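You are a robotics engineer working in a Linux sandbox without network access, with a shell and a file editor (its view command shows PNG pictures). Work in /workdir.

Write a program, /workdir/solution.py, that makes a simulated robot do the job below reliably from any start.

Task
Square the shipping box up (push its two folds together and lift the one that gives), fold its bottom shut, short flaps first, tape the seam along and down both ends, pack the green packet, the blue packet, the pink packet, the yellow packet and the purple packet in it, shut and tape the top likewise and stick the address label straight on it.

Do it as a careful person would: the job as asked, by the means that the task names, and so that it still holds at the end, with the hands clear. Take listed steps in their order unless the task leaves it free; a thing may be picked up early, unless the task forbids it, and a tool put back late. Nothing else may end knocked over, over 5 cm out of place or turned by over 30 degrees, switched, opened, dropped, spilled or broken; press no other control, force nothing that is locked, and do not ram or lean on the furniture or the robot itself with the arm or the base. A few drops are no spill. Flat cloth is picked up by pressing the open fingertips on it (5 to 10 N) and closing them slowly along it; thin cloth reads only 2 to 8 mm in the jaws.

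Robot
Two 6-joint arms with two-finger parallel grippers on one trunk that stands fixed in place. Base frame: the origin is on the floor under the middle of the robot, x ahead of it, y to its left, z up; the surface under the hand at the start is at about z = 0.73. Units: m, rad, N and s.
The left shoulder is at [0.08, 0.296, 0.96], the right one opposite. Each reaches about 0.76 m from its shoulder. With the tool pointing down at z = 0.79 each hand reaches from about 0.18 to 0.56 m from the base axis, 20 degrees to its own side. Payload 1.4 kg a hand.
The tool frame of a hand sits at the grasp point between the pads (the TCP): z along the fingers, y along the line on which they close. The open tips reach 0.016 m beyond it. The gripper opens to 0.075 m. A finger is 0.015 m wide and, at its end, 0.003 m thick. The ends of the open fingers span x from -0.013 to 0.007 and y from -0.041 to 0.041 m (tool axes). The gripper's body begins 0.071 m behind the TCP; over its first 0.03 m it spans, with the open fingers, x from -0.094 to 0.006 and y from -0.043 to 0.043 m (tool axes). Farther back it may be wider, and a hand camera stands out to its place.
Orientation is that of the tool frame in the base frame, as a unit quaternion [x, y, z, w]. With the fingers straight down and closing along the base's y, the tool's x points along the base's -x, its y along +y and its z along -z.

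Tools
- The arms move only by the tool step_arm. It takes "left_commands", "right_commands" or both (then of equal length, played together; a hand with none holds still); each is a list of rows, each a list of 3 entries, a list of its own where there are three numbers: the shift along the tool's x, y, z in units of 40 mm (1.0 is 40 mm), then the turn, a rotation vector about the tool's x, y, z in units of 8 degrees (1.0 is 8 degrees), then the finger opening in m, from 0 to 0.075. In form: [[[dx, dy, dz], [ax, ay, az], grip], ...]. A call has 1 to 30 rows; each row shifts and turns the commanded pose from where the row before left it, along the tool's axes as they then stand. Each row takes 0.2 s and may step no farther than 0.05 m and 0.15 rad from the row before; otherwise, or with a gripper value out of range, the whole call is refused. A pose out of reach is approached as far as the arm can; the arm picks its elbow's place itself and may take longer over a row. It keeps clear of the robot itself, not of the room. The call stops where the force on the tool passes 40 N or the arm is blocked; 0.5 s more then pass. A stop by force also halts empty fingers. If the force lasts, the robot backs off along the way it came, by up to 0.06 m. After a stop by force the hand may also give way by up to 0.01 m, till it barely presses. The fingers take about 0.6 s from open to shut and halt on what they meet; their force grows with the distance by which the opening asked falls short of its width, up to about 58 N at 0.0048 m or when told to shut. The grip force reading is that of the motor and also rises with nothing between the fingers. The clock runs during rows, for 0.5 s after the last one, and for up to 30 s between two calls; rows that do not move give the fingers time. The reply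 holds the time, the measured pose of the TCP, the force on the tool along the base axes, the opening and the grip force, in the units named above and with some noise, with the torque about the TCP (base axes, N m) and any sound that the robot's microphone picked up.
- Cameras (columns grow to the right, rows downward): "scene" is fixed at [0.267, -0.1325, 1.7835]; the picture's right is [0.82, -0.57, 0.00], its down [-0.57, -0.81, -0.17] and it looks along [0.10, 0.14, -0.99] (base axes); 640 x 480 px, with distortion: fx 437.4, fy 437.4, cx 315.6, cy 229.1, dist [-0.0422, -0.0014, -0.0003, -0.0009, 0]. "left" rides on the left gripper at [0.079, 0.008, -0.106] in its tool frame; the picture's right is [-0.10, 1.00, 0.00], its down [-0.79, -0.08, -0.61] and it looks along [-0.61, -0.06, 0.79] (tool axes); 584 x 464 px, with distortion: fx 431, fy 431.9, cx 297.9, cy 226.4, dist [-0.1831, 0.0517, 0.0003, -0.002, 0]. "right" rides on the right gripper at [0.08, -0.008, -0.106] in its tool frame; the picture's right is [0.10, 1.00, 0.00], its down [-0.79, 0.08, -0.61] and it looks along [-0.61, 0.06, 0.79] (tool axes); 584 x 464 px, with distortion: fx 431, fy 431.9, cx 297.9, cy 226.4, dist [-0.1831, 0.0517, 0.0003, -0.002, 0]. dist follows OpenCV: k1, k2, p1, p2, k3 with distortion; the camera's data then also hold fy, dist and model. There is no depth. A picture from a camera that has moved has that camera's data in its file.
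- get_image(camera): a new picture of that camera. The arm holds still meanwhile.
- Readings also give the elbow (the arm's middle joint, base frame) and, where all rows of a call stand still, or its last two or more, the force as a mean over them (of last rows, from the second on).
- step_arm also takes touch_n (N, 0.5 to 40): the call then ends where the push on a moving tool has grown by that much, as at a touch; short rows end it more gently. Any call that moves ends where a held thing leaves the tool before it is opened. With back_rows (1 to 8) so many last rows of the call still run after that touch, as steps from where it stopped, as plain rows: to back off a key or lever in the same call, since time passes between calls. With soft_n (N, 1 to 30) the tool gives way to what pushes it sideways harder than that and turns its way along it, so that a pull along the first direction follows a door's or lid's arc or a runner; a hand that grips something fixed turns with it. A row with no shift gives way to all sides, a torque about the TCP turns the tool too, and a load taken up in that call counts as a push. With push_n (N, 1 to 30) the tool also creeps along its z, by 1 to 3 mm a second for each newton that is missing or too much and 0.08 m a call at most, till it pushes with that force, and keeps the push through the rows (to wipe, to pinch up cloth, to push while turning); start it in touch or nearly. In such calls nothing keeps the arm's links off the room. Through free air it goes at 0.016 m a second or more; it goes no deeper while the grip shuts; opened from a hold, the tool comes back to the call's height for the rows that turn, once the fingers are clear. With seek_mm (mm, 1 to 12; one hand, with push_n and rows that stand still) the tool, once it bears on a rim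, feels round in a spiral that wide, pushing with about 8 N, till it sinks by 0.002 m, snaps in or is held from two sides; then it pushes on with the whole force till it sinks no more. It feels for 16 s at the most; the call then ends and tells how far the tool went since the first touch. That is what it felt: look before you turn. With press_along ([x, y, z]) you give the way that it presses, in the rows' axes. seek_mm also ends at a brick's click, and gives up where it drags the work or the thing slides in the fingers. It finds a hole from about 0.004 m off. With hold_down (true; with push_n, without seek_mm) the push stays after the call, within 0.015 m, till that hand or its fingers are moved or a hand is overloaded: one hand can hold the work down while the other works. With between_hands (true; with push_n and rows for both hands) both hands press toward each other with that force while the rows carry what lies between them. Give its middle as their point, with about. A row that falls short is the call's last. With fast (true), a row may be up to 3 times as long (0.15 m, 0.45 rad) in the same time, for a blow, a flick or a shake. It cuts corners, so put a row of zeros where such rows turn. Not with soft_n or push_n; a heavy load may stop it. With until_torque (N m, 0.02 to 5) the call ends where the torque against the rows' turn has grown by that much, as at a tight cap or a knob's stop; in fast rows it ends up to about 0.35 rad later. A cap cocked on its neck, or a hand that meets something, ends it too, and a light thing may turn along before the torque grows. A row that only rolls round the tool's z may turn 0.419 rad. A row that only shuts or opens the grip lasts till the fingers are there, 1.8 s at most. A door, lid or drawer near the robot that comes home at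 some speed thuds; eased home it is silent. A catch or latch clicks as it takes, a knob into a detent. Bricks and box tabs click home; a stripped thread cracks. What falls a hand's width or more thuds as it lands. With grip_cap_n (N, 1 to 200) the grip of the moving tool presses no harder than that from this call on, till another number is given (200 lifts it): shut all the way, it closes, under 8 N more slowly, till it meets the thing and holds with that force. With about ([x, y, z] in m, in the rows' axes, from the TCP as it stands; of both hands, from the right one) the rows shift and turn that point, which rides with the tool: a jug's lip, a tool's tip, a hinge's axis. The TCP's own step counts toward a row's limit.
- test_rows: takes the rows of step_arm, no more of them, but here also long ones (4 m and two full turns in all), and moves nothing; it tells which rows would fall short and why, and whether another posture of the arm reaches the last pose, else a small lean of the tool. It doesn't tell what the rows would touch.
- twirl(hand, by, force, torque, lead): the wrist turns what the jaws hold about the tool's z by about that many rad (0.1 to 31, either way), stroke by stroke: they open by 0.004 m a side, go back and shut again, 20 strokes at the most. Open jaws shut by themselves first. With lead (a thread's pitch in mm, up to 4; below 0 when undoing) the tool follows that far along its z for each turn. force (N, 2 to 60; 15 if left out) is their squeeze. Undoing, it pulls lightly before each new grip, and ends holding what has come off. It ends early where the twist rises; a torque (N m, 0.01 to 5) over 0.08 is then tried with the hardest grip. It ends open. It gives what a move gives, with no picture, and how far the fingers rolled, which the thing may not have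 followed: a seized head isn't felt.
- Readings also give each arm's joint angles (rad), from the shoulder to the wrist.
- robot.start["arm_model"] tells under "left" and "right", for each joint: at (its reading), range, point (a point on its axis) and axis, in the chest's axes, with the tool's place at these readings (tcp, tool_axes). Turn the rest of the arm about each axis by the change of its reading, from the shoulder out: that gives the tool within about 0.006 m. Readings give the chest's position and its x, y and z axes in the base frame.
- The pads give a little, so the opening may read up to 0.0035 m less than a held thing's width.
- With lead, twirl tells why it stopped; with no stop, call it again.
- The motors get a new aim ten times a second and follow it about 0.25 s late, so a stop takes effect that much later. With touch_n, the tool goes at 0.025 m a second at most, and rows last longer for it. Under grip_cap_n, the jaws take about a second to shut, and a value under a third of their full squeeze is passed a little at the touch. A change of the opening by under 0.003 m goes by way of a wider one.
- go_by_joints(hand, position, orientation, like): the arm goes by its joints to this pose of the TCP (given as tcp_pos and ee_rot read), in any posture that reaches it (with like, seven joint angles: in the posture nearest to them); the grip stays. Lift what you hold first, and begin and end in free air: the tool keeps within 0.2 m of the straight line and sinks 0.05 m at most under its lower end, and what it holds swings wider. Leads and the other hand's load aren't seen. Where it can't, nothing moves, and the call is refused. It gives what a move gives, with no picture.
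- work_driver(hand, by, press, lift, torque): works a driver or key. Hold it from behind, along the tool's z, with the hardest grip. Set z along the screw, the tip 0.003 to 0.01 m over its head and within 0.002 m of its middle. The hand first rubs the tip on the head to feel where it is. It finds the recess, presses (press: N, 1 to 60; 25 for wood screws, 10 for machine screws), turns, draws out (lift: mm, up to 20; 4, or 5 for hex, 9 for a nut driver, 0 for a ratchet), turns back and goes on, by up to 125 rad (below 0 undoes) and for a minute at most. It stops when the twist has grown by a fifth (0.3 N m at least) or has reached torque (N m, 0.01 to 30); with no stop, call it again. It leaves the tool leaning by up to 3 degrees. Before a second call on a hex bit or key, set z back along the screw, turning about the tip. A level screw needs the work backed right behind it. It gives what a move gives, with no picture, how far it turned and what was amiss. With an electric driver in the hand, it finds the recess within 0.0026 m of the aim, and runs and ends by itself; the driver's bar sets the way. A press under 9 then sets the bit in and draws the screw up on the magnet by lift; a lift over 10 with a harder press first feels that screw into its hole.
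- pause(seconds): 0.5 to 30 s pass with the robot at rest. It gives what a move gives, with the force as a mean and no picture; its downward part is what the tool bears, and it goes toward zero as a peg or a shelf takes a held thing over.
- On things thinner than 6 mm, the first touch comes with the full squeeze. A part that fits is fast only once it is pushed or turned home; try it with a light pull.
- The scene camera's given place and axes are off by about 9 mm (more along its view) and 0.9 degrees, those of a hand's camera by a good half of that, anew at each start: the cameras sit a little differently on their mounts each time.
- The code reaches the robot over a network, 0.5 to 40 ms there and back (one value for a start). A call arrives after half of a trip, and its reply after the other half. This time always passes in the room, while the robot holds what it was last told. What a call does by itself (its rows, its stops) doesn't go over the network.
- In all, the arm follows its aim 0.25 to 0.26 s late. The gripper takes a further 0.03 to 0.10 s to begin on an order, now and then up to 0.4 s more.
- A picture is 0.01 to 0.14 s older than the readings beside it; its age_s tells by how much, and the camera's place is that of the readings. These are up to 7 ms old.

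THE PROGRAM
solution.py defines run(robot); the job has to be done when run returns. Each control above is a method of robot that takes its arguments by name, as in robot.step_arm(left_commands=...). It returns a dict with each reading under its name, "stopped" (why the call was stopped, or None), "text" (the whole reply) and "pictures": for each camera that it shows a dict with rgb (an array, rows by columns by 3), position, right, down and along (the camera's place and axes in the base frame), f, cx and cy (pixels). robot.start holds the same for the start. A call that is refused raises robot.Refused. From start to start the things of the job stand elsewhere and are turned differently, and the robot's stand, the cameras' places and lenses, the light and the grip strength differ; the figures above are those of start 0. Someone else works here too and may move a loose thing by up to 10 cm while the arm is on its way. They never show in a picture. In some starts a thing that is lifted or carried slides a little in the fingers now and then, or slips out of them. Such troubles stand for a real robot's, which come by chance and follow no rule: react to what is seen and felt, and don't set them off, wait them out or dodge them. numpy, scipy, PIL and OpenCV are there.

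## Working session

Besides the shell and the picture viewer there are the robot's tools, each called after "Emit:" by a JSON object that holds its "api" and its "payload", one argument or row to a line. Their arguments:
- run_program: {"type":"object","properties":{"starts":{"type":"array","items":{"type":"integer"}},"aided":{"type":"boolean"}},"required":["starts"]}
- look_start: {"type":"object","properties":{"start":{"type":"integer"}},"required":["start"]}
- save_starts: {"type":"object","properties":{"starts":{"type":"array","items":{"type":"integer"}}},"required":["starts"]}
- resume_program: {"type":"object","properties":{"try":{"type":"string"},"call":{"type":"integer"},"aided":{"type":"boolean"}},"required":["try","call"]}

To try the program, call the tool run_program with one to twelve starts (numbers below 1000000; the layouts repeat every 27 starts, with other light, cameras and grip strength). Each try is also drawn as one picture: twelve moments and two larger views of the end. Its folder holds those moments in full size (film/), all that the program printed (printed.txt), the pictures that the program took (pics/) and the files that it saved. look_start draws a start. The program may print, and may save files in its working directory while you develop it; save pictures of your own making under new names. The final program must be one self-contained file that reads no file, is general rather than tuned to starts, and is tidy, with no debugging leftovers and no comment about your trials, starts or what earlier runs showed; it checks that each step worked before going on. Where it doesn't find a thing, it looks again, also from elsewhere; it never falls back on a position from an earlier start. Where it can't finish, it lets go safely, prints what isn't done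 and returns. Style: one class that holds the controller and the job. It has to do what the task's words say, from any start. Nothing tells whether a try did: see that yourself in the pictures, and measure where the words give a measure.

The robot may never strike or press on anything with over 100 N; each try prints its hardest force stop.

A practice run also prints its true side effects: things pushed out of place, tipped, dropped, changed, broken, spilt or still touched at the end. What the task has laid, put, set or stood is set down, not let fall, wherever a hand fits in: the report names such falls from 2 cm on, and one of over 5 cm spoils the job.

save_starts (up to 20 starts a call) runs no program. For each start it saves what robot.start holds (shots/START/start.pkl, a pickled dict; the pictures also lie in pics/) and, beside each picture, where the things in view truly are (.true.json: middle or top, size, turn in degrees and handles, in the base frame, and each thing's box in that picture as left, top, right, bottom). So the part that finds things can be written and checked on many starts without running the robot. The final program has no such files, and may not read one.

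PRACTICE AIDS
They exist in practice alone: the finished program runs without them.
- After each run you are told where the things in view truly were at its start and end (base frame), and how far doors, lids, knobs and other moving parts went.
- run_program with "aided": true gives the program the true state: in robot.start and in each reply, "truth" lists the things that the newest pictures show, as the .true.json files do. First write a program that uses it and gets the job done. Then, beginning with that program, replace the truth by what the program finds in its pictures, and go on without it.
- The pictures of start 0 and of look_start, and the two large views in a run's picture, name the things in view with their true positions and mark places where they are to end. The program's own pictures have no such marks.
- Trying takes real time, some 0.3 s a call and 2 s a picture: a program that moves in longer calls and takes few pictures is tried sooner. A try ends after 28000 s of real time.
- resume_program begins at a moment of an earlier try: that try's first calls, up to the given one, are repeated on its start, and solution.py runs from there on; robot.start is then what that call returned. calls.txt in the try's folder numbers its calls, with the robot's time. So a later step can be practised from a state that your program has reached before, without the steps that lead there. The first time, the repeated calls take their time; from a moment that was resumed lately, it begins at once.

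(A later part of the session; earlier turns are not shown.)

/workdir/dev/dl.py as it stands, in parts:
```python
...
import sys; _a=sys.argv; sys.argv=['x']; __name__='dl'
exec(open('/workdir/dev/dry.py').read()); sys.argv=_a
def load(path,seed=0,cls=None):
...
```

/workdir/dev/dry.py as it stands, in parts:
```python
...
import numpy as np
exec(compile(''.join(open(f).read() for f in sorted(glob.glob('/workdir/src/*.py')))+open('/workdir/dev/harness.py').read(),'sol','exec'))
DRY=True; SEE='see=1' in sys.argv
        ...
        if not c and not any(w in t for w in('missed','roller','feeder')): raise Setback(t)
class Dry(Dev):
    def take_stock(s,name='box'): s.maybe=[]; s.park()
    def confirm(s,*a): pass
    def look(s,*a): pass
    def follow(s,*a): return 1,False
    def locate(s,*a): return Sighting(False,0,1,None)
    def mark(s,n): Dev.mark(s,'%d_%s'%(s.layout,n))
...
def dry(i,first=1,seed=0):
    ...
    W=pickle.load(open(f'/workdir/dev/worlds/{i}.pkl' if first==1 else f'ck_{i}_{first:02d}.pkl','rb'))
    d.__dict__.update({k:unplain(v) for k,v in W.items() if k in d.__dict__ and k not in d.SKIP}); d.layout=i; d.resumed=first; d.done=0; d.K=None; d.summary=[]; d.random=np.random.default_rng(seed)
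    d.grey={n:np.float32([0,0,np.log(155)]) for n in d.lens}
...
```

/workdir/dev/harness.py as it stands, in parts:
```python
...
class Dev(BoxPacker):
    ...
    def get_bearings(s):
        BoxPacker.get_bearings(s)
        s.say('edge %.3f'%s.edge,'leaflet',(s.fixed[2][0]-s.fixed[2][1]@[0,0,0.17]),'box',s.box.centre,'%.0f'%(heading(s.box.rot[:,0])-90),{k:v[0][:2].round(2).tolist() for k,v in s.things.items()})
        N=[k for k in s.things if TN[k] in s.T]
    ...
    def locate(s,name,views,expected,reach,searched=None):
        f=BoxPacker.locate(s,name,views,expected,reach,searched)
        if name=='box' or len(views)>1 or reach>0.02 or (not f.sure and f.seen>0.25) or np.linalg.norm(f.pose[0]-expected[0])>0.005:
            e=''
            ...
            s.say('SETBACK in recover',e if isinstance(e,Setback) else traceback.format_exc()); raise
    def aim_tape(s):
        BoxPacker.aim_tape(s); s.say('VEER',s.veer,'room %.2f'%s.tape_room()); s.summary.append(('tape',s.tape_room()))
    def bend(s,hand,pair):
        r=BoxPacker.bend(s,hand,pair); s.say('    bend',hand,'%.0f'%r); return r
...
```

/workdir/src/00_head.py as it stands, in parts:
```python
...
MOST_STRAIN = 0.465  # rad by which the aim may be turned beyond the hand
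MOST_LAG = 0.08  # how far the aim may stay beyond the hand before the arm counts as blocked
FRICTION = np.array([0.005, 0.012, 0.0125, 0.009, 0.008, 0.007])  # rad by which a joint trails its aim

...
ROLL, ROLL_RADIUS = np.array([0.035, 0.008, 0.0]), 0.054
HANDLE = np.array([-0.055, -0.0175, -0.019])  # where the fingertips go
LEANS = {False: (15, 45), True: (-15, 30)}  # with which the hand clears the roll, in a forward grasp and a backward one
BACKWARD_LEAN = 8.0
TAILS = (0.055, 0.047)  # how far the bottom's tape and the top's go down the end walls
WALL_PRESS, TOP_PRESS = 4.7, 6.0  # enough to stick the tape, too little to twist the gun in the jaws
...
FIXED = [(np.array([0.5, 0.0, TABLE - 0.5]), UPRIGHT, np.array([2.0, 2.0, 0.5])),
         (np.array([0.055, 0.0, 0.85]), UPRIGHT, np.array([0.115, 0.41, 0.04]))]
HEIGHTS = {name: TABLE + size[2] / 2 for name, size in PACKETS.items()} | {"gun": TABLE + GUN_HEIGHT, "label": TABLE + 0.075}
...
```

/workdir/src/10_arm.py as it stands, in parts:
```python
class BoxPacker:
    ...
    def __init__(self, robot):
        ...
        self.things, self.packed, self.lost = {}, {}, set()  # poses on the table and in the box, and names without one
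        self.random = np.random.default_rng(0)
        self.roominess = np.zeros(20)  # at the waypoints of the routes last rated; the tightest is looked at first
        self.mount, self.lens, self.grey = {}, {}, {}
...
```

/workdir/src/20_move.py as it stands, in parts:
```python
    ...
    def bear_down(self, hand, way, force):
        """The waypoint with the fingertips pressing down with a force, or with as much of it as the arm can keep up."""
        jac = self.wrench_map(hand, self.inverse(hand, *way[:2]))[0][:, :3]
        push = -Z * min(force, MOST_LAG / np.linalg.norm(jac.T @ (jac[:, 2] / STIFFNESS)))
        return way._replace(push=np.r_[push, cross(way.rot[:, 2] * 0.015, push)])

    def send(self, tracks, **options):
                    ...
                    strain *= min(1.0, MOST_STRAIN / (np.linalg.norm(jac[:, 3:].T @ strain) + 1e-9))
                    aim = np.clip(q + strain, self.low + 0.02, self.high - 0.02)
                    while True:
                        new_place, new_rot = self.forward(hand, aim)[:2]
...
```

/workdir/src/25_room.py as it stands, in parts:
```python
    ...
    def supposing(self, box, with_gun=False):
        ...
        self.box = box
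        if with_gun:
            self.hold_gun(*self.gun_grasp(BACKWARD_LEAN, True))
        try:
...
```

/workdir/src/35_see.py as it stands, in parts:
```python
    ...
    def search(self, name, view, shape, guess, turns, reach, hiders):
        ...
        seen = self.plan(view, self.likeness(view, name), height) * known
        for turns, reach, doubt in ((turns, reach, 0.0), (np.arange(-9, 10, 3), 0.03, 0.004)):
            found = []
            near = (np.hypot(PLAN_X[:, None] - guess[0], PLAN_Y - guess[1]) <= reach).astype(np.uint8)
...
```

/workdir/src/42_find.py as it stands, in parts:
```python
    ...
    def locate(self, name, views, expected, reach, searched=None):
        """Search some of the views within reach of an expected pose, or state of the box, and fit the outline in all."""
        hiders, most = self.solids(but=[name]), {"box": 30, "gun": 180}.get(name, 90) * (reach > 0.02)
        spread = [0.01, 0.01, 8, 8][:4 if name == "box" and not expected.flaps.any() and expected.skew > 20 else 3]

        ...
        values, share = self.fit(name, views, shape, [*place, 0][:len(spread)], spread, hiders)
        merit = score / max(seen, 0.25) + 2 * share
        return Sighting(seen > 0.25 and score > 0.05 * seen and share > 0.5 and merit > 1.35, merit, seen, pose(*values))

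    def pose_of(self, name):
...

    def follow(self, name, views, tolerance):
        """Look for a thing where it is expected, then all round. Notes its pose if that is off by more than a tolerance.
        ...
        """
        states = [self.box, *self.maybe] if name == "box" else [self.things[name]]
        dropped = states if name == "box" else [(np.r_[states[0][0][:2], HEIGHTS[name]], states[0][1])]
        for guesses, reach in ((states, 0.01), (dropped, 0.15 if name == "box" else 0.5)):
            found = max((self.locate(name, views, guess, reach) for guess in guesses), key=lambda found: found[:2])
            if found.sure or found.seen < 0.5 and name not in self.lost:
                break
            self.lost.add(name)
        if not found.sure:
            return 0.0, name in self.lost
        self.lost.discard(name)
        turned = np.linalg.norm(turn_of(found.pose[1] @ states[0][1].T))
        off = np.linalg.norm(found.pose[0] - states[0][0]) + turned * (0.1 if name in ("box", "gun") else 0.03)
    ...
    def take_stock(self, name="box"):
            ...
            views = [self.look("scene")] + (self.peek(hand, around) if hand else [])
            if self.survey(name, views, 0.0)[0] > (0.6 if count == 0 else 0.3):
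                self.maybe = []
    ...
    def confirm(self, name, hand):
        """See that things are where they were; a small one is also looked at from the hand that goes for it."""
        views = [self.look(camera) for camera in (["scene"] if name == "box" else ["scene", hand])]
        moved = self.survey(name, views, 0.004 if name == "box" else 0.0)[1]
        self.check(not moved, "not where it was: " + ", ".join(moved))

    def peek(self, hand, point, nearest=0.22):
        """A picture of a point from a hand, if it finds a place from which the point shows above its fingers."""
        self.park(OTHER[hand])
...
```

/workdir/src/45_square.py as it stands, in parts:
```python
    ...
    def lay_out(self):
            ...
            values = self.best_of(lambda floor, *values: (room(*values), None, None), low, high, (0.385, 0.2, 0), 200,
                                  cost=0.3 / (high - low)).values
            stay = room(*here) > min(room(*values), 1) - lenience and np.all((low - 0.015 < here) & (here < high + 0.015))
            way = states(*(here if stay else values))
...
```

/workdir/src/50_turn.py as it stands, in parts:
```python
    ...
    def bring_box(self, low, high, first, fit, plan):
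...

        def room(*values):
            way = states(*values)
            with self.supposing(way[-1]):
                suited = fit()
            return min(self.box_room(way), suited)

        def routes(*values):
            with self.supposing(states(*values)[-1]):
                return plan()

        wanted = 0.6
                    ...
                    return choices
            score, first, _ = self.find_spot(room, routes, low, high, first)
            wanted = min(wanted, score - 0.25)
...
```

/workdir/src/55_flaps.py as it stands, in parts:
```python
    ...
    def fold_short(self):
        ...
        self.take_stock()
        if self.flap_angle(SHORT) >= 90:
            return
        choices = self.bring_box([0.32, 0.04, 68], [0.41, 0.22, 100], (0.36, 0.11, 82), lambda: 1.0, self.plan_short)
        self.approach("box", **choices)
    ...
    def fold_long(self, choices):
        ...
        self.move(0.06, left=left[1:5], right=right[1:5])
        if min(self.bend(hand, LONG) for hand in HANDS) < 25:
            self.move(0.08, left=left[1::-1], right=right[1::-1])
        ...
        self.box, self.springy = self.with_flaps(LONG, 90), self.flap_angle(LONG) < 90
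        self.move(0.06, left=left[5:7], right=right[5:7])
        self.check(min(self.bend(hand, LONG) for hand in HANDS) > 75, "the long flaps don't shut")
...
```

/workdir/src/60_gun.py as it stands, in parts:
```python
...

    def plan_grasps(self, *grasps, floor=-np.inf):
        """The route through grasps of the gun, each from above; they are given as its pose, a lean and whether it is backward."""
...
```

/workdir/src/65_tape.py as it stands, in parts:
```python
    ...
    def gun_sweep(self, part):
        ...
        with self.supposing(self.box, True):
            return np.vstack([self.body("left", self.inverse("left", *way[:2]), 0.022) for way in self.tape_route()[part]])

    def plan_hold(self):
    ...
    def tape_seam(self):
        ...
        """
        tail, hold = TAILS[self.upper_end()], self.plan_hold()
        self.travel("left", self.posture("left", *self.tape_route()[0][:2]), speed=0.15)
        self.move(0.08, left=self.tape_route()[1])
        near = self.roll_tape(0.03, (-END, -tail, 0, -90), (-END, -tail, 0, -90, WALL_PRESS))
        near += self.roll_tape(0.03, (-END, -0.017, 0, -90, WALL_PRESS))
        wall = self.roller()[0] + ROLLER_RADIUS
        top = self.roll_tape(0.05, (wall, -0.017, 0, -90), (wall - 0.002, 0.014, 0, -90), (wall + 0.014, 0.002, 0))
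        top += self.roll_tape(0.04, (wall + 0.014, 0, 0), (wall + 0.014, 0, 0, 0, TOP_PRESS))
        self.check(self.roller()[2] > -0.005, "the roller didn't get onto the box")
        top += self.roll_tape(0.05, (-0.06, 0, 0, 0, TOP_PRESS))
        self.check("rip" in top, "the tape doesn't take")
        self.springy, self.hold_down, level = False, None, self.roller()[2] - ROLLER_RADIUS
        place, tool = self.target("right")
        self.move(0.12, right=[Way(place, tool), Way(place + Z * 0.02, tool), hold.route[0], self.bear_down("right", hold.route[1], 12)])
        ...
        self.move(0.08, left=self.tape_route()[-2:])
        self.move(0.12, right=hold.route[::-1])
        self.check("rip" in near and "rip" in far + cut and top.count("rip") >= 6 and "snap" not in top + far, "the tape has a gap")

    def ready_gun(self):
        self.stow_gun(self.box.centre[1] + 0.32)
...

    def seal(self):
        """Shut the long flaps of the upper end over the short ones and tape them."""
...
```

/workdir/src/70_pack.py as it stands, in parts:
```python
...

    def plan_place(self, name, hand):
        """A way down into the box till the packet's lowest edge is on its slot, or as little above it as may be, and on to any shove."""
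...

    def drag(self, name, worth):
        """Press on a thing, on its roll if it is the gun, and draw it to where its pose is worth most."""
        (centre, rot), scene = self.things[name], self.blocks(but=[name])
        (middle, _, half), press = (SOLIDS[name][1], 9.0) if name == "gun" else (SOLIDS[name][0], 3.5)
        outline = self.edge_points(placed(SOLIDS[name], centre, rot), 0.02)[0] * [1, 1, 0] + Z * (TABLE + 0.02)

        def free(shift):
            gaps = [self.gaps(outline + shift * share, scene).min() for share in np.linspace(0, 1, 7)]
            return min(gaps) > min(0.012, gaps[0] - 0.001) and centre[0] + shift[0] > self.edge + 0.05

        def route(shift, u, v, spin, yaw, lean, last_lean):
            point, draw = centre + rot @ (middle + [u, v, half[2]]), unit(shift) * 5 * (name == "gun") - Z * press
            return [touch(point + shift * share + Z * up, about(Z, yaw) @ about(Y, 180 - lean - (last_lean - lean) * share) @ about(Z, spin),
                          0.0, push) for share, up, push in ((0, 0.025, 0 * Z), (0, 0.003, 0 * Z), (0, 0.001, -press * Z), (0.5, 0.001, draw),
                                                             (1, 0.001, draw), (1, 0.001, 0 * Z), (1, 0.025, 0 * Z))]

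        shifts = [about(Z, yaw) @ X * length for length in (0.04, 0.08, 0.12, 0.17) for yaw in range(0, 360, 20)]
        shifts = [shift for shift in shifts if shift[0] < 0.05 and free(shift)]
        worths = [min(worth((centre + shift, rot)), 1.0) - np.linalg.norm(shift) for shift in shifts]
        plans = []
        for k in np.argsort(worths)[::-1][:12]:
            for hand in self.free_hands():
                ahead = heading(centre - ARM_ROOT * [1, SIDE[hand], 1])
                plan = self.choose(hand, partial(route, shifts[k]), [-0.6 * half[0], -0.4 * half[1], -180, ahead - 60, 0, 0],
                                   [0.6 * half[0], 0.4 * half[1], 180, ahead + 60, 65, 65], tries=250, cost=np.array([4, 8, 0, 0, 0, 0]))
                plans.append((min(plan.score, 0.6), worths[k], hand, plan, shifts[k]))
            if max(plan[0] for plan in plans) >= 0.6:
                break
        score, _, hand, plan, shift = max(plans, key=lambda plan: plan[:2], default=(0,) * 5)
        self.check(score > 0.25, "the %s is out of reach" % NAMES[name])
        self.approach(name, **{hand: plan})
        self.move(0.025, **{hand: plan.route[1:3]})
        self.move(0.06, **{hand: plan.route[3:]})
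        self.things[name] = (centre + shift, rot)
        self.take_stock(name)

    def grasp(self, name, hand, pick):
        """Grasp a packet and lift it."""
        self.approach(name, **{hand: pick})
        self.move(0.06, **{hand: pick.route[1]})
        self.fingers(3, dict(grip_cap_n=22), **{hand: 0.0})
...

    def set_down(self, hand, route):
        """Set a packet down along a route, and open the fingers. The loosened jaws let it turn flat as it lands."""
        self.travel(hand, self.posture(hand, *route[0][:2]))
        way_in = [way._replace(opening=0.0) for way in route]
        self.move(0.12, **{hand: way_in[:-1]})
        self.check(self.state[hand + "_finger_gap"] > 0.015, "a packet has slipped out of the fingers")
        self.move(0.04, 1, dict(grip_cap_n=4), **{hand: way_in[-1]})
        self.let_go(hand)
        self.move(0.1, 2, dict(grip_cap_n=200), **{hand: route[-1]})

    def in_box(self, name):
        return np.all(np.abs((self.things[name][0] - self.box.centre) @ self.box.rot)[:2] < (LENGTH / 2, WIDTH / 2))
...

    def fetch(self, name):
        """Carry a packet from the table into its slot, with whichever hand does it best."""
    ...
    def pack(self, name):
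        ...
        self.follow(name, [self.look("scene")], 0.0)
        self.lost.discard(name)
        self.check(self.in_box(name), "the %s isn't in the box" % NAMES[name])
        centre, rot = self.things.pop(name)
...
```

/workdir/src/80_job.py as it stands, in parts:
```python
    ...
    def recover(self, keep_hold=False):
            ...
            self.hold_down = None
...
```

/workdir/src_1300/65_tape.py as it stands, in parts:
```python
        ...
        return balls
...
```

```bash
cd /workdir; cp -r src /tmp/src_056; cat > /tmp/e2.py <<'E'
exec(open('/workdir/dev/ed.py').read())
# --- robot body, gun marks
sub('00','''         (np.array([0.055, 0.0, 0.85]), UPRIGHT, np.array([0.115, 0.41, 0.04]))]''',
'''         (np.array([0.055, 0.0, 0.85]), UPRIGHT, np.array([0.115, 0.41, 0.04])),
         (np.array([-0.02, 0.0, 1.3]), UPRIGHT, np.array([0.04, 0.04, 0.45])),
         *((ARM_ROOT * [1, side, 1] + Z * 0.94, UPRIGHT, np.array([0.042, 0.042, 0.06])) for side in (1, -1))]''')
sub('00','''HANDLE = np.array([-0.055, -0.0175, -0.019])  # where the fingertips go
''','''HANDLE = np.array([-0.055, -0.0175, -0.019])  # where the fingertips go
RIM, RIM_RADIUS = np.array([0.0345, 0.01, 0.024]), 0.056  # the upper edge of the roll
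FOOT = np.linspace([-0.0265, -0.027, -0.024], [-0.0265, -0.019, -0.024], 5)  # the front edge of the handle's foot
''')
sub('00','''MOST_LAG = 0.08  # how far the aim may stay beyond the hand before the arm counts as blocked
''','''MOST_LAG = (0.04, 0.0038)  # how far the aim may stay beyond the hand before the arm counts as blocked, and how much more per N
''')
sub('20','''        """The waypoint with the fingertips pressing down with a force, or with as much of it as the arm can keep up."""
        jac = self.wrench_map(hand, self.inverse(hand, *way[:2]))[0][:, :3]
        push = -Z * min(force, MOST_LAG / np.linalg.norm(jac.T @ (jac[:, 2] / STIFFNESS)))
        return way._replace(push=np.r_[push, cross(way.rot[:, 2] * 0.015, push)])
''','''        """The waypoint with the fingertips pressing down with a force, or with as much of it as the arm can keep up."""
        jac = self.wrench_map(hand, self.inverse(hand, *way[:2]))[0][:, :3]
        push = -Z * min(force, 2 * MOST_LAG[0] / np.linalg.norm(jac.T @ (jac[:, 2] / STIFFNESS)))
        return way._replace(push=np.r_[push, cross(way.rot[:, 2] * 0.015, push)])
''')
sub('20','''                    aim = np.clip(q + strain, self.low + 0.02, self.high - 0.02)
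''','''                    if i == min(count, first + 30) - 1:
                        most = MOST_LAG[0] + MOST_LAG[1] * np.linalg.norm((self.push[hand] + load)[:3])
                        strain *= min(1.0, most / (np.linalg.norm(jac[:, :3].T @ strain) + 1e-9))
                    aim = np.clip(q + strain, self.low + 0.02, self.high - 0.02)
''')
sub('10','''        self.random = np.random.default_rng(0)
''','''        self.alarms = 0  # how many times in a row things have seemed to be moved
        self.random = np.random.default_rng(0)
''')
# --- seeing
sub('35','''        for turns, reach, doubt in ((turns, reach, 0.0), (np.arange(-9, 10, 3), 0.03, 0.004)):
''','''        for turns, reach, doubt in ((turns, reach + CELL, 0.0), (np.arange(-9, 10, 3), 0.03, 0.004))[:1 + bool(reach)]:
''')
sub('42','''        hiders, most = self.solids(but=[name]), {"box": 30, "gun": 180}.get(name, 90) * (reach > 0.02)
''','''        hiders, most = self.solids(but=[name]), {"box": 30, "gun": 180}.get(name, 90) * (reach > 0.02)
''')
sub('42','''        merit = score / max(seen, 0.25) + 2 * share
        return Sighting(seen > 0.25 and score > 0.05 * seen and share > 0.5 and merit > 1.35, merit, seen, pose(*values))
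''','''        merit = score / max(seen, 0.25) + 2 * share
        return Sighting(seen > 0.25 and score > 0.05 * seen and share > 0.5 and merit > 1.35, merit, seen, pose(*values))
''')
cut('42','''        states = [self.box, *self.maybe] if name''','''        self.lost.discard(name)
        turned''','''        states = [self.box, *self.maybe] if name == "box" else [self.things[name]]
        found = Sighting(False, -np.inf, 0.0, None)
        for guesses, reach in ((states, 0.0), (states, 0.01), (states, 0.15) if name == "box" else (self.landings(name), 0.5)):
            found = max([found] + [self.locate(name, views, guess, reach) for guess in guesses], key=lambda found: found[:2])
            if reach or found.merit > 2:
                if found.sure or found.seen < 0.5 and name not in self.lost:
                    break
                self.lost.add(name)
        if not found.sure or name != "box" and found.seen < 0.45 and np.linalg.norm(found.pose[0] - states[0][0]) > 0.025:
            return 0.0, name in self.lost
''')
sub('42','''    def follow(self, name, views, tolerance):''','''    def landings(self, name):
        """The ways in which a thing may lie on the table at its last place: a packet also on its side or its end."""
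        centre, rot = self.things[name]
        if name not in PACKETS:
            return [(np.r_[centre[:2], HEIGHTS[name]], rot)]
        return [(np.r_[centre[:2], TABLE + np.abs(lying[2]) @ PACKETS[name] / 2], lying) for lying in (UPRIGHT, about(X, 90), about(Y, 90))]

    def follow(self, name, views, tolerance):''')
cut('42','''        views = [self.look(camera) for camera in (["scene"] if''','''    def peek(''','''        views = [self.look(camera) for camera in (["scene"] if name == "box" else ["scene", hand])]
        moved = self.survey(name, views, 0.004 if name == "box" else 0.0)[1] if self.alarms < 3 else []
        self.alarms = self.alarms + 1 if moved else 0
        self.check(not moved, "not where it was: " + ", ".join(moved))

''')
# --- squaring
sub('45','''                                  cost=0.3 / (high - low)).values
            stay = room(*here) > min(room(*values), 1) - lenience and''','''                                  cost=[0.3, 0.6, 0.3] / (high - low)).values
            stay = room(*here) > min(room(*values), 0.9) - lenience and''')
# --- a place for the box that bears small errors
sub('50','''        def room(*values):
            way = states(*values)
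            with self.supposing(way[-1]):
                suited = fit()
            return min(self.box_room(way), suited)

        def routes(*values):
            with self.supposing(states(*values)[-1]):
                return plan()
''','''        def there(rate, *values):
            with self.supposing(states(*values)[-1]):
                return rate()

        def room(x, y, bearing):
            return min(self.box_room(states(x, y, bearing)), there(fit, x, y, bearing),
                       *(there(fit, x + off, y, bearing + askew) + 0.35 for off in (-0.007, 0.007) for askew in (-2, 2)))
''')
sub('50','''self.find_spot(room, routes, low, high, first)''','''self.find_spot(room, partial(there, plan), low, high, first)''')
# --- flaps
sub('55','''        if self.flap_angle(SHORT) >= 90:
            return
''','''        if self.flap_angle(SHORT) >= 90 or self.flap_angle(LONG) > 25:
            return
''')
cut('55','''        if min(self.bend(hand, LONG) for hand in HANDS) < 25:''','''        self.move(0.06, left=left[5:7]''','''        caught = min(self.bend(hand, LONG) for hand in HANDS) < 25
        if caught or min(np.linalg.norm(self.effort(hand)) for hand in HANDS) < 3:
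            self.box = self.with_flaps(SHORT, 65)
            self.maybe = [self.with_flaps(LONG, angle) for angle in (16, 33, SPRUNG)]
            self.move(0.08, **{hand: choice.route[1::-1] if caught else Way(self.pose(hand)[0] + Z * 0.06, self.pose(hand)[1])
                               for hand, choice in choices.items()})
            raise Setback("the long flaps catch on the short ones")
        self.box, self.springy = self.with_flaps([*SHORT, *LONG], 90), self.flap_angle(LONG) < 90
''')
# --- gun
sub('25','''        if with_gun:
''','''        if with_gun and not self.holding["left"]:
''')
sub('60','''    def plan_grasps(''','''    def sight_gun(self, tolerance):
        """See from the rim of its roll and the foot of its handle how the gun has slid in the jaws.

        Returns how far that has shifted the roller, and notes it if it is more than a tolerance.
        """
        view, (centre, rot), (place, tool) = self.look("left"), self.gun_pose(), self.gun_hold
        red, blue, _ = np.moveaxis(self.colours(view) - self.grey["left"], -1, 0) / 0.6
        outward = spun(2, np.radians(np.linspace(160, 235, 16)))[:, :, 0]
        edges = (np.clip(-blue, 0, 1), RIM + outward * RIM_RADIUS, outward), (np.clip(red + blue, 0, 1), FOOT, X)
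        slip, spread = np.zeros(4), np.array([0.1, 0.006, 0.0007, 0.003])
        for share in (1, 0.4, 0.15, 0.05):
            slips = slip + self.random.normal(0, share, (4000, 4)) * spread

            def seen(image, points):
                slid = place + slips[:, None, 1:] + (points - place) @ spun(1, -slips[:, 0])
                return self.sample(image, self.project(view, centre + slid @ rot.T)).mean(1)

            contrast = np.mean([[seen(image, points - out * step) - seen(image, points + out * step) for image, points, out in edges]
                                for step in (0.0003, 0.0008, 0.0016)], 0)
            best = np.argmax(contrast.sum(0) - 0.02 * ((slips / spread) ** 2).sum(1))
            slip = slips[best]
        pivot = spun(1, slip[0])
        shift = np.linalg.norm((pivot - UPRIGHT) @ (ROLLER - place) + slip[1:]) * (contrast[0, best] > 0.3)
        if shift > tolerance:
            self.hold_gun(place - slip[1:] @ pivot, pivot.T @ tool)
        return shift

    def plan_grasps(''')
# --- tape
sub('65','''            return np.vstack([self.body("left", self.inverse("left", *way[:2]), 0.022) for way in self.tape_route()[part]])
''','''            balls = np.vstack([self.body("left", self.inverse("left", *way[:2]), 0.022) for way in self.tape_route()[part]])
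        return balls + [0, 0, 0, 0.004, 0]
''')
sub('65','''        tail, hold = TAILS[self.upper_end()], self.plan_hold()
        self.travel("left", self.posture("left", *self.tape_route()[0][:2]), speed=0.15)
        self.move(0.08, left=self.tape_route()[1])
''','''        self.travel("left", self.posture("left", *self.tape_route()[0][:2]), speed=0.15)
        self.sight_gun(0.0)
        self.check(self.find_veer() > 0.15, "the gun has slid in the jaws")
        tail, hold = TAILS[self.upper_end()], self.plan_hold()
        self.move(0.08, left=self.tape_route()[:2])
''')
cut('65','''        top += self.roll_tape(0.05, (-0.06, 0, 0, 0, TOP_PRESS))
''','''        place, tool = self.target("right")''','''        with suppress(Halted):  # the robot may stop the gun short of its other arm
            self.roll_tape(0.05, (-0.06, 0, 0, 0, TOP_PRESS))
        top += self.sounds
        self.check("rip" in top, "the tape doesn't take")
        self.springy, self.hold_down = False, None
        self.resync()
        self.sight_gun(0.007)
        top += self.roll_tape(0.05, (max(self.roller()[0], -0.06) if self.push["left"].any() else self.roller()[0], 0, 0, 0, TOP_PRESS))
        level = self.roller()[2] - ROLLER_RADIUS
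''')
sub('65','''        self.move(0.12, right=hold.route[::-1])
        self.check("rip" in near and "rip" in far + cut and top.count("rip") >= 6 and "snap" not in top + far, "the tape has a gap")
''','''        self.move(0.12, right=hold.route[::-1])
        self.check("rip" in near and "rip" in far + cut and top.count("rip") >= 6 and "snap" not in top + far, "the tape has a gap")
        self.check(self.sight_gun(0.007) < 0.02, "the tape has run off the seam")
''')
cut('65','''    def aim_tape(''','''    def seal(''','''    def find_veer(self):
        """Let the gun veer as far as its reach needs. Returns the room that it then has."""
        rooms = {}
        for self.veer in (0, 3, 6, 9):
            rooms[self.veer] = min(self.tape_room(), 0.8)
        self.veer = max(rooms, key=rooms.get)
        return rooms[self.veer]

    def aim_tape(self):
        """See where the box has got to under the hand that holds it, and that the gun can follow its seam."""
        views = self.peek("left", self.seam()[0] + Z * 0.005, 0.3)
        self.check(self.follow("box", views + [self.look("scene")], 0.0)[0] > 0.25, "the box isn't in sight")
        if self.find_veer() < 0.3:
            self.hold_down = None
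            raise Setback("the seam is out of the gun's reach")

''')
# --- packing
cut('70','''    def plan_place(''','''    def drag(''','''    def plan_place(self, name, hand, held=0.0):
        """A way down into the box till the packet's lowest corner is on its slot, or as little above it as may be, and on to any shove.

        The packet was grasped with the fingers leaning by so much.
        """
        (middle, frame), size, (*slot, turned) = self.seam(), np.array(PACKETS[name]), SLOTS[name]

        def route(spin, lean, side, yaw, across, hover, first_lean, first_side, last_side, *entry):
            lying, unturned = frame @ about(Z, spin + turned + yaw), frame @ about(Z, spin)
            tool, first, last = (rot @ about(X, s) @ leaning(a, 0)
                                 for rot, a, s in ((lying, lean, side), (lying, first_lean, first_side), (unturned, lean, last_side)))
            corner = -np.sign([lean - held, side, 0]) * size / 2
            tips = np.array([0.008 * np.sin(np.radians(held)), 0, size[2] - BITE])
            point = corner + about(X, side) @ about(Y, held - lean) @ (tips - corner)
            down, over = self.inside(*np.add(slot, [0, across, hover])) + lying @ point, middle + frame @ [*entry, FLAP + 0.05]
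            twist = turn_of(first.T @ tool)
            return [touch(over + (down - over) * share, first @ turn(twist * min(1.0, 1.5 * share)), size[1] + 0.008)
                    for share in (0, 0.25, 0.5, 0.78, 1)] + [touch(self.inside(0, *step[:2]), last, step[2]) for step in SHOVES.get(name, ())]

        most, index = np.array([48, 28, 8, 0.004, 0.012, 48, 40, 12, 0.06, 0.04]), np.arange(10)
        return max((self.choose(hand, partial(route, spin), -most * (index != 4), most, first=held * (index == 0), tries=800,
                                cost=np.array([0.004, 0.003, 0.005, 10, 5, 0.0005, 0.0005, 0.004, 0.3, 0.3])) for spin in (0, 180)),
                   key=lambda choice: choice.score)

''')
cut('70','''    def drag(''','''    def grasp(''','''    def drag(self, name, worth):
        """Press on a thing, on its roll if it is the gun, and draw it to where its pose is worth most.

        A packet that stands on its side or its end is pushed over instead.
        """
        (centre, rot), scene = self.things[name], self.blocks(but=[name])
        (middle, _, half), standing = SOLIDS[name][name == "gun"], rot[2, 2] < 0.5
        outline = self.edge_points(placed(SOLIDS[name], centre, rot), 0.02)[0] * [1, 1, 0] + Z * (TABLE + 0.02)

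        def free(shift):
            gaps = [self.gaps(outline + shift * share, scene).min() for share in np.linspace(0, 1, 7)]
            return min(gaps) > min(0.012, gaps[0] - 0.001) and centre[0] + shift[0] > self.edge + 0.05

        def route(shift, u, v, spin, yaw, lean, last_lean):
            if standing:
                point, press, draw = centre + Z * (centre[2] - TABLE - 0.009) - unit(shift) * (half[2] + 0.015), 0 * Z, 0 * Z
            else:
                point, press = centre + rot @ (middle + [u, v, half[2]]) - unit(shift) * 0.007, -Z * (9.0 if name == "gun" else 3.5)
                draw = press + unit(shift) * 5 * (name == "gun")
            return [touch(point + shift * share + Z * up, about(Z, yaw) @ about(Y, 180 - lean - (last_lean - lean) * share) @ about(Z, spin),
                          0.0, push) for share, up, push in ((0, 0.025, 0 * Z), (0, 0.003, 0 * Z), (0, 0.001, press), (0.5, 0.001, draw),
                                                             (1, 0.001, draw), (1, 0.001, 0 * Z), (1, 0.025, 0 * Z))]

        shifts = [rot[:, 2] * length for length in (0.055, -0.055)] if standing else [
            about(Z, yaw) @ X * length for length in (0.04, 0.08, 0.12, 0.17) for yaw in range(0, 360, 20)]
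        shifts = [shift for shift in shifts if (standing or shift[0] < 0.05) and free(shift)]
        worths = [min(worth((centre + shift, rot)), 1.0) - np.linalg.norm(shift) for shift in shifts]
        plans = []
        for k in np.argsort(worths)[::-1][:12]:
            for hand in self.free_hands():
                ahead, (u, v, _) = heading(centre - ARM_ROOT * [1, SIDE[hand], 1]), np.multiply(half, [0.45, 0.2, 0])
                plan = self.choose(hand, partial(route, shifts[k]), [-u, -v, -180, ahead - 60, 0, 0], [u, v, 180, ahead + 60, 65, 65],
                                   tries=250, cost=np.array([4, 8, 0, 0, 0, 0]))
                plans.append((min(plan.score, 0.6), worths[k], hand, plan, shifts[k]))
            if max(plan[0] for plan in plans) >= 0.6:
                break
        score, _, hand, plan, shift = max(plans, key=lambda plan: plan[:2], default=(0,) * 5)
        self.check(score > 0.25, "the %s is out of reach" % NAMES[name])
        self.approach(name, **{hand: plan})
        self.things[name] = (centre + shift, rot)
        self.move(0.025, **{hand: plan.route[1:3]})
        self.move(0.06, **{hand: plan.route[3:]})
        self.take_stock(name)

''')
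cut('70','''    def set_down(''','''    def in_box(''','''    def set_down(self, hand, route):
        """Set a packet down along a route, and open the fingers."""
        self.travel(hand, self.posture(hand, *route[0][:2]))
        way_in = [way._replace(opening=0.0) for way in route]
        self.move(0.12, **{hand: way_in[:-1]})
        self.check(self.state[hand + "_finger_gap"] > 0.015, "a packet has slipped out of the fingers")
        self.move(0.04, **{hand: way_in[-1]})
        self.let_go(hand)
        self.move(0.1, 2, dict(grip_cap_n=200), **{hand: route[-1]})

''')
cut('70','''    def fetch(''',None,'''    def slot(self, name, shoved=True):
        """The pose that a packet is to have in the box."""
        along, across, height, turned = SLOTS[name]
        across = np.sign(across) * ((WIDTH - PACKETS[name][1]) / 2 - 0.002) if name in SHOVES else across
        return self.inside(along, across, height + PACKETS[name][2] / 2), self.seam()[1] @ about(Z, turned)

    def choose_pick(self, name):
        """The hand that best takes a packet into the box, and its grasp. One that is out of reach is first drawn nearer."""
        places = {hand: self.plan_place(name, hand).score for hand in HANDS}
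        hands = [hand for hand in HANDS if places[hand] > np.clip(max(places.values()) - 0.05, 0.05, 0.35)]
        self.check(hands, "there is no way into the box for the " + NAMES[name])
        for drags in range(6):
            if self.things[name][1][2, 2] < 0.5:
                self.drag(name, lambda pose: -np.linalg.norm(pose[0][:2] - [0.4, 0]))
                continue
            picks = {hand: self.plan_pick(name, hand, self.things[name]) for hand in hands}
            hand = max(hands, key=lambda hand: min(picks[hand].score, places[hand] + 0.2))
            if picks[hand].score > 0.5 or drags >= 4 or self.in_box(name):
                return hand, picks[hand]
            self.drag(name, lambda pose: max(self.plan_pick(name, hand, pose, tries=24).score for hand in hands))
        raise Setback("the %s doesn't lie flat" % NAMES[name])

    def fetch(self, name, hand, pick):
        """Carry a packet into its slot."""
        route = self.plan_place(name, hand, pick.values[0]).route
        way_in, shove = route[:5], route[5:]
        self.park(OTHER[hand])
        self.grasp(name, hand, pick)
        self.set_down(hand, way_in)
        self.things[name] = self.slot(name)
        if shove:
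            self.move(0.08, 2, **{hand: [way_in[3], shove[0]]})
            self.move(0.05, 2, **{hand: shove[1:-1]})
        self.move(0.14, **{hand: (shove[-1:] or way_in[3:4]) + way_in[2::-1]})
        self.park(hand)

    def pack(self, name):
        """See a packet into the box. The flaps may hide it there; then it counts as packed if it isn't anywhere else."""
        self.take_stock()
        if not self.packed and not self.in_box(name):
            self.bring_box([0.32, 0.05, 68], [0.4, 0.2, 90], (0.35, 0.09, 80), self.pack_room, self.plan_short)
        if name in self.lost:
            with suppress(*[Setback] * int(self.in_box(name))):
                self.take_stock(name)
        if not self.in_box(name):
            self.fetch(name, *self.choose_pick(name))
        elif np.linalg.norm(self.things[name][0] - self.slot(name)[0]) > 0.02 and name not in self.lost and self.things[name][1][2, 2] > 0.5:
            hand, pick = self.choose_pick(name)
            if pick.score > 0.2:
                self.fetch(name, hand, pick)
        self.lost.add(name)
        self.follow(name, [self.look("scene")], 0.0)
        self.lost.discard(name)
        self.check(self.in_box(name), "the %s isn't in the box" % NAMES[name])
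        centre, rot = self.things.pop(name)
        self.packed[name] = (self.box.rot.T @ (centre - self.box.centre), self.box.rot.T @ rot)
''')
sub('70','def slot(self, name, shoved=True):','def slot(self, name):')
cut('80','''        for hand, name in self.holding.items():
            if name in self.things and''','''        for hand in self.free_hands():
            if np.abs''','''        with suppress(Setback):
            self.send({hand: [(self.joints(hand), 0.0 if self.holding[hand] else np.clip(self.state[hand + "_finger_gap"] + 0.008, 0.02, OPEN),
                               np.zeros(6))] * 5 for hand in self.free_hands()}, grip_cap_n=200)
        for hand, name in self.holding.items():
            if name in self.things and self.state[hand + "_finger_gap"] < 0.01:
                self.things[name] = np.r_[self.tips(hand)[:2], HEIGHTS[name]], self.things[name][1]
                self.lost.add(name)
                self.let_go(hand)
''')
E
python3 /tmp/e2.py && python3 - <<'E'
import re
f='/workdir/dev/harness.py'; s=open(f).read()
s=s.replace("(s.fixed[2][0]-s.fixed[2][1]@[0,0,0.17])","(s.fixed[len(FIXED)][0]-s.fixed[len(FIXED)][1]@[0,0,0.17])")
s=s.replace("""    def bend(s,hand,pair):""","""    def sight_gun(s,tol):
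        h=s.gun_hold; r=BoxPacker.sight_gun(s,tol); o=''; t=s.K and s.T.get('red tape gun')
        if t and t['call']==s.calls:
            K,sh=s.K; c=K.T@(np.array(t['centre'])-sh); C,G=s.gun_pose(); u=(K.T@(np.array(t['handles'][0])-sh)-c)@G; piv=np.arctan2(-u[2],-u[0])
            o='true piv %.1f roller off %s'%(np.degrees(piv),(((c-C)@G+[0,0,0.139*piv])*1000).round(0))
        s.say('SIGHT shift %.1f turned %.1f'%(r*1000,np.degrees(turn_of(s.gun_hold[1]@h[1].T))[1]),o); return r
    def plan_place(s,name,hand,held=0.0):
        r=BoxPacker.plan_place(s,name,hand,held); s.say('PLACE',name,hand,'held %.0f'%held,'%.2f'%r.score,r.values.round(3))
        if held: s.summary.append(('place',r.score+0.004*abs(held-r.values[0])))
        return r
    def bend(s,hand,pair):""")
s=s.replace("if name=='box' or len(views)>1 or reach>0.02 or (not f.sure and f.seen>0.25) or np.linalg.norm(f.pose[0]-expected[0])>0.005:","if name=='box' or len(views)>1 or reach>0.02 or f.seen>0.25 and (not f.sure or np.linalg.norm(f.pose[0]-expected[0])>0.005):")
open(f,'w').write(s)
f='/workdir/dev/dry.py'; s=open(f).read()
s=s.replace("d.layout=i;","d.fixed=list(FIXED)+d.fixed[2:] if first==1 else d.fixed; d.layout=i;")
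s=s.replace("""    def look(s,*a): pass
""","""    def look(s,*a): pass
    def sight_gun(s,t): return 0
""")
s=s.replace("""class Dry(Dev):
""","""    def effort(s,*a): return 7*Z
class Dry(Dev):
    def effort(s,*a): return 7*Z
""")
open(f,'w').write(s)
E
cat > dev/refind.py <<'E'
# replay every scene view of a run through follow(); compare with the truth
exec(open('/workdir/dev/recs.py').read())
for R in sys.argv[1:]:
    R=os.path.abspath(R); rec=records(R); n_ok=0; errs=[]; t=time.process_time()
    for r in rec:
        if 'view' not in r or r['view']['name']!='scene' or not r['snap'].get('K'): continue
        d=at(R,r['n'],rec); d.out=open(os.devnull,'w'); d.fixed=list(FIXED)+d.fixed[2:] if len(d.fixed[1+1][2])==3 and d.fixed[2][2][1]>0.3 else d.fixed
        v=view(R,r['n'],d,rec); b=d.true_box()
        if not b: continue
        d.lost=set(); before=d.box; seen,moved=d.follow('box',[v],0.0)
        e=np.linalg.norm(d.box.centre-b.centre)*1e3; e0=np.linalg.norm(before.centre-b.centre)*1e3
        errs.append(e)
        if e>9 or (moved and e0<15): print(R[-7:],r['n'],'seen %.2f'%seen,moved,'err %.0f was %.0f'%(e,e0))
    print(R[-7:],len(errs),'median %.1f'%np.median(errs),'%.2fs each'%((time.process_time()-t)/len(errs)))
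E
(python3 dev/refind.py runs/056_start{10,3,20,0} > /tmp/r1.txt 2>&1 &  python3 dev/refind.py runs/056_start{5,13,17,22,24} > /tmp/r2.txt 2>&1; wait); cat /tmp/r1.txt /tmp/r2.txt
```

```text
start10 35 median 1.6 0.27s each
_start3 90 median 2.6 0.33s each
start20 308 seen 0.00 False err 13 was 13
start20 342 seen 0.00 False err 13 was 13
start20 35 median 1.8 0.39s each
_start0 66 median 1.0 0.37s each
_start5 65 median 2.5 0.24s each
start13 249 seen 0.00 False err 11 was 11
start13 296 seen 0.00 True err 5 was 5
start13 460 seen 0.00 False err 26 was 26
start13 99 median 1.5 0.29s each
start17 98 seen 0.60 False err 21 was 12
start17 138 seen 0.00 False err 10 was 10
start17 91 median 2.7 0.41s each
start22 50 median 2.1 0.35s each
start24 156 seen 0.00 False err 100 was 100
start24 31 median 1.6 0.26s each
```

```bash
cd /workdir; cat > /tmp/b.py <<'E'
exec(open('/workdir/dev/recs.py').read())
ims=[]
for s,n in ((13,296),(17,98),(20,308),(13,460)):
    R='/workdir/runs/056_start%d'%s; rec=records(R); d=at(R,n,rec); v=view(R,n,d,rec); b0=d.box; d.lost=set()
    print(s,n,d.box.flaps,d.true_box().flaps.round(),len(d.maybe)); print(d.follow('box',[v],0.0))
    ims.append(show_fit(d,'box',v,d.panels(b0),d.solids(but=['box']),s=3))
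sheet(ims,h=420)
E
python3 /tmp/b.py | cut -c1-150; (python3 dev/dry.py 0 2 4 see=1 > /tmp/d1.txt 2>&1 & python3 dev/dry.py 13 17 22 > /tmp/d2.txt 2>&1; wait); cat /tmp/d1.txt /tmp/d2.txt
```

```text
13 296 [[90. 90. 90. 90.]
 [ 0.  0.  0.  0.]] [[90. 90. 90. 90.]
 [-0.  0.  1.  0.]] 1
#296     see box 1 0.0 no merit 1.83 seen 0.94 off [-6. -5.  0.] err [-1. -4. -0.] rot[-2. -0. -1.] skew 90/88
#296     see box 1 0.0 no merit 1.11 seen 0.96 off [ 2. 14.  0.] err [-25.   7.  13.] rot[ 32. -84.   7.] skew 90/88
#296     see box 1 0.01 no merit 1.86 seen 0.94 off [-6. -5.  0.] err [-1. -4. -0.] rot[-2. -0. -1.] skew 90/88
#296     see box 1 0.01 no merit 1.38 seen 0.95 off [-28.  -5.   0.] err [-55. -11.  13.] rot[ 25. -86.  -1.] skew 90/88
#296     see box 1 0.15 no merit 1.81 seen 0.94 off [-6. -5.  0.] err [-1. -3. -0.] rot[-2. -0. -1.] skew 90/88
#296     see box 1 0.15 no merit 1.41 seen 0.94 off [-29.  -5.   0.] err [-55. -11.  13.] rot[ 25. -86.  -1.] skew 90/88
(0.0, True)
17 98 [[0. 0. 0. 0.]
 [0. 0. 0. 0.]] [[ 0.  0.  0.  0.]
 [ 0. -0.  0.  0.]] 5
#98     see box 1 0.0 SURE merit 2.79 seen 0.55 off [-0. -2. -1.] err [-1.  9. -1.] rot[0. 0. 0.] skew 82/92
#98     see box 1 0.0 SURE merit 2.49 seen 0.47 off [ 1. -3.  0.] err [ -0.  28. -82.] rot[0. 0. 0.] skew 2/92
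#98     see box 1 0.0 SURE merit 2.26 seen 0.52 off [ 0. -4.  2.] err [  0.  38. -40.] rot[0. 0. 0.] skew 32/92
#98     see box 1 0.0 SURE merit 2.73 seen 0.54 off [ 1.  7. 14.] err [ 0. 34. -6.] rot[0. 0. 0.] skew 69/92
#98     see box 1 0.0 SURE merit 2.81 seen 0.60 off [1. 4. 2.] err [-0. 21. -3.] rot[0. 0. 0.] skew 75/92
#98     see box 1 0.0 SURE merit 2.26 seen 0.53 off [-0. -0.  3.] err [ 0. 41. -3.] rot[0. 0. 0.] skew 104/92
(np.float64(0.5969647696476965), False)
20 308 [[90. 90. 90. 90.]
 [ 0.  0.  0.  0.]] [[90. 90. 90. 90.]
 [ 0.  0. -4.  1.]] 0
#308     see box 1 0.0 no merit 1.56 seen 0.05 off [12.  6.  0.] err [ 1. -2.  0.] rot[ 0.  0. -0.] skew 90/90
#308     see box 1 0.01 no merit 1.65 seen 0.05 off [12.  7.  0.] err [ 1. -0.  0.] rot[0. 0. 0.] skew 90/90
(0.0, False)
13 460 [[90. 90. 90. 90.]
 [ 0.  0.  0.  0.]] [[90. 90. 90. 90.]
 [ 0.  0.  0.  2.]] 0
#460     see box 1 0.0 no merit 0.70 seen 0.11 off [-5.  4.  0.] err [ -4. -22.  -0.] rot[-0.  0. -1.] skew 90/88
#460     see box 1 0.01 no merit 1.90 seen 0.11 off [-2. 27.  0.] err [-0.  1. -0.] rot[-0. -0.  1.] skew 90/88
(0.0, False)
Still running in the background as job /tmp/bash_jobs.1000/2fc1e9107834 (pid 7522).
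```

View /workdir/v/m.png

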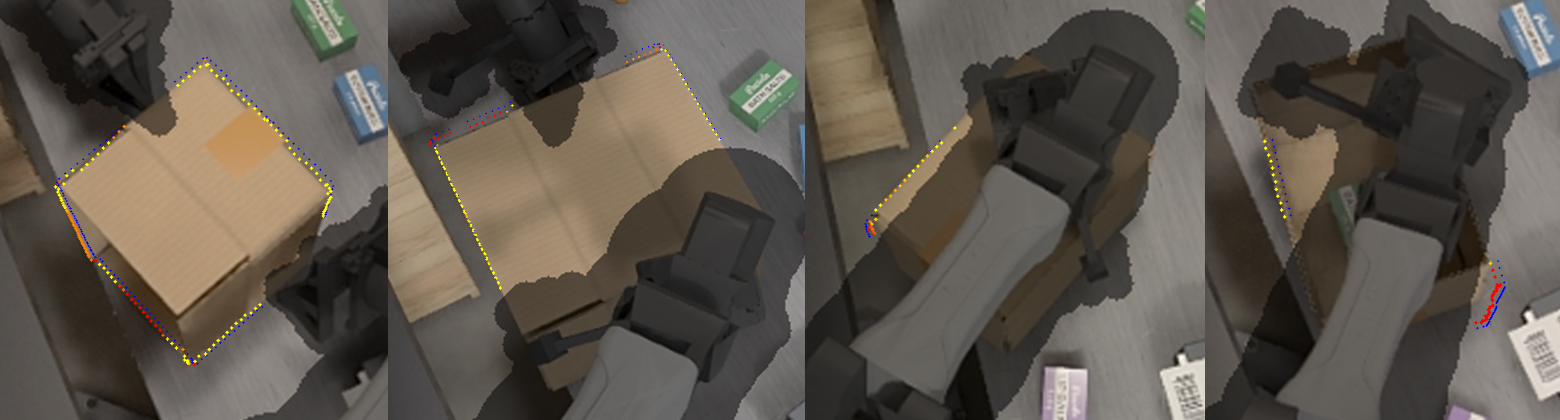

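```bash
cd /workdir; cat > /tmp/e3.py <<'E'
exec(open('/workdir/dev/ed.py').read())
sub('42','''        return Sighting(seen > 0.25 and score > 0.05 * seen and share > 0.5 and merit > 1.35, merit, seen, pose(*values))
''','''        sure = seen > 0.25 and score > 0.05 * seen and (share > 0.5 and merit > 1.35 or share > 0.42 and merit > 1.7)
        return Sighting(sure, merit, seen, pose(*values))
''')
sub('42','''> (0.6 if count == 0 else 0.3):''','''> (0.3 if count else 0.8 if self.maybe else 0.6):''')
E
python3 /tmp/e3.py; sleep 45; cat /tmp/d1.txt /tmp/d2.txt; grep -E "STEP|SPOT" /tmp/dry/log0.txt | cut -c1-130; grep PLACE /tmp/dry/log13.txt | cut -c1-150
```

```text
 0 step 12 542s cpu 215 low: place=0.58 grasp=0.59 place=0.51 take_label=-0.10 #287 SETBACK there is no room to get at the label approach < approach < take_label < label_box
 2 step 15 670s cpu 221 low: place=0.49 place=0.44
 4 step 15 673s cpu 188 low: place=0.53
13 step 12 564s cpu 160 low: take_label=-0.11 #215 SETBACK there is no room to get at the label approach < approach < take_label < label_box
17 step 15 662s cpu 169 low: place=0.54 place=0.30
22 step 15 662s cpu 177 low: place=0.25 grasp=0.58
#0 STEP 1 squaring the box t=0 cpu=0
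#36 SPOT roll_box 0.88 [ 0.38  0.15 90.  ] room 2.45 {'right': 1.0, 'left': 0.88} 0.9s
#43 STEP 2 sealing the bottom t=84 cpu=18
#54 SPOT bring_box 0.78 [ 0.382  0.093 31.298] room 1.50 {'right': 0.78, 'left': 0.78, 'hold': 0.87} 24.8s
#105 STEP 3 laying the tape gun down t=208 cpu=72
#113 STEP 4 turning the box over t=228 cpu=73
#114 SPOT roll_box 0.83 [  0.39   0.16 107.  ] room 2.13 {'left': 1.0, 'right': 0.83} 3.3s
#121 SPOT roll_box 1.00 [  0.38   0.11 115.  ] room 1.74 {'right': 1.0, 'left': 1.0} 0.5s
#128 STEP 5 packing the green packet t=261 cpu=85
#129 SPOT bring_box 1.00 [ 0.35   0.094 80.292] room 1.08 {'right': 1.0, 'left': 1.0} 0.7s
#154 STEP 6 packing the blue packet t=305 cpu=102
#171 STEP 7 packing the pink packet t=333 cpu=114
#186 STEP 8 packing the yellow packet t=355 cpu=121
#201 STEP 9 packing the purple packet t=378 cpu=133
#216 STEP 10 sealing the top t=402 cpu=141
#227 SPOT bring_box 0.67 [ 0.425  0.08  32.   ] room 1.20 {'right': 0.67, 'left': 0.78, 'hold': 0.77} 52.8s
#278 STEP 11 laying the tape gun down t=521 cpu=215
#286 STEP 12 sticking the label t=542 cpu=215
#109 PLACE green left held 0 0.53 [ 2.337  3.934  7.339  0.001  0.003 26.822 16.197 10.839  0.027 -0.015]
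#109 PLACE green right held 0 0.51 [ 3.812 -2.317  0.251 -0.003  0.01  32.758 -5.463 -5.65   0.06  -0.013]
#109 PLACE green left held 1 0.60 [ 3.289  1.123 -0.612  0.     0.005  2.009 17.415 10.584 -0.001  0.027]
#121 PLACE blue left held 0 0.84 [ 1.272 24.286  0.448 -0.001  0.004 33.636 -4.049  5.405 -0.004  0.037]
#121 PLACE blue right held 0 0.48 [  3.908 -22.241  -0.824  -0.001   0.002  45.75   27.925  -2.229   0.009  -0.02 ]
#121 PLACE blue left held -0 0.85 [ 0.556 22.712 -0.26   0.002  0.002  4.527  4.005  6.036  0.002  0.036]
#133 PLACE pink left held 0 0.92 [ 0.444  5.041  1.552 -0.     0.006 -4.273 11.325  0.112 -0.007 -0.021]
#133 PLACE pink right held 0 0.59 [  3.593  -8.179  -1.009  -0.001   0.004  46.848 -16.232  -0.019   0.004   0.007]
#133 PLACE pink left held 28 0.83 [ 5.406  1.455 -0.32   0.     0.01  -2.619 12.149  3.549  0.006  0.001]
#143 PLACE yellow left held 0 0.59 [ 7.812 10.537  2.29   0.001  0.012  6.797  2.685 -4.797 -0.039  0.027]
#143 PLACE yellow right held 0 0.76 [ 7.335  6.73  -1.418  0.     0.012 43.071  1.81  -1.964 -0.02  -0.036]
#143 PLACE yellow left held 39 0.67 [ 10.167  -9.165   1.344   0.002   0.012  27.24  -17.911   2.504  -0.013  -0.034]
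#153 PLACE purple left held 0 -0.03 [23.481 -8.892  0.124 -0.     0.    17.53   4.824 -5.946  0.032  0.031]
#153 PLACE purple right held 0 0.47 [  7.992  -6.192  -8.      0.      0.012 -10.186  -4.682   1.679  -0.042  -0.018]
#153 PLACE purple right held 14 0.56 [ -7.496  -1.863  -0.47   -0.      0.012 -21.327 -12.865  -2.955  -0.003  -0.02 ]
```

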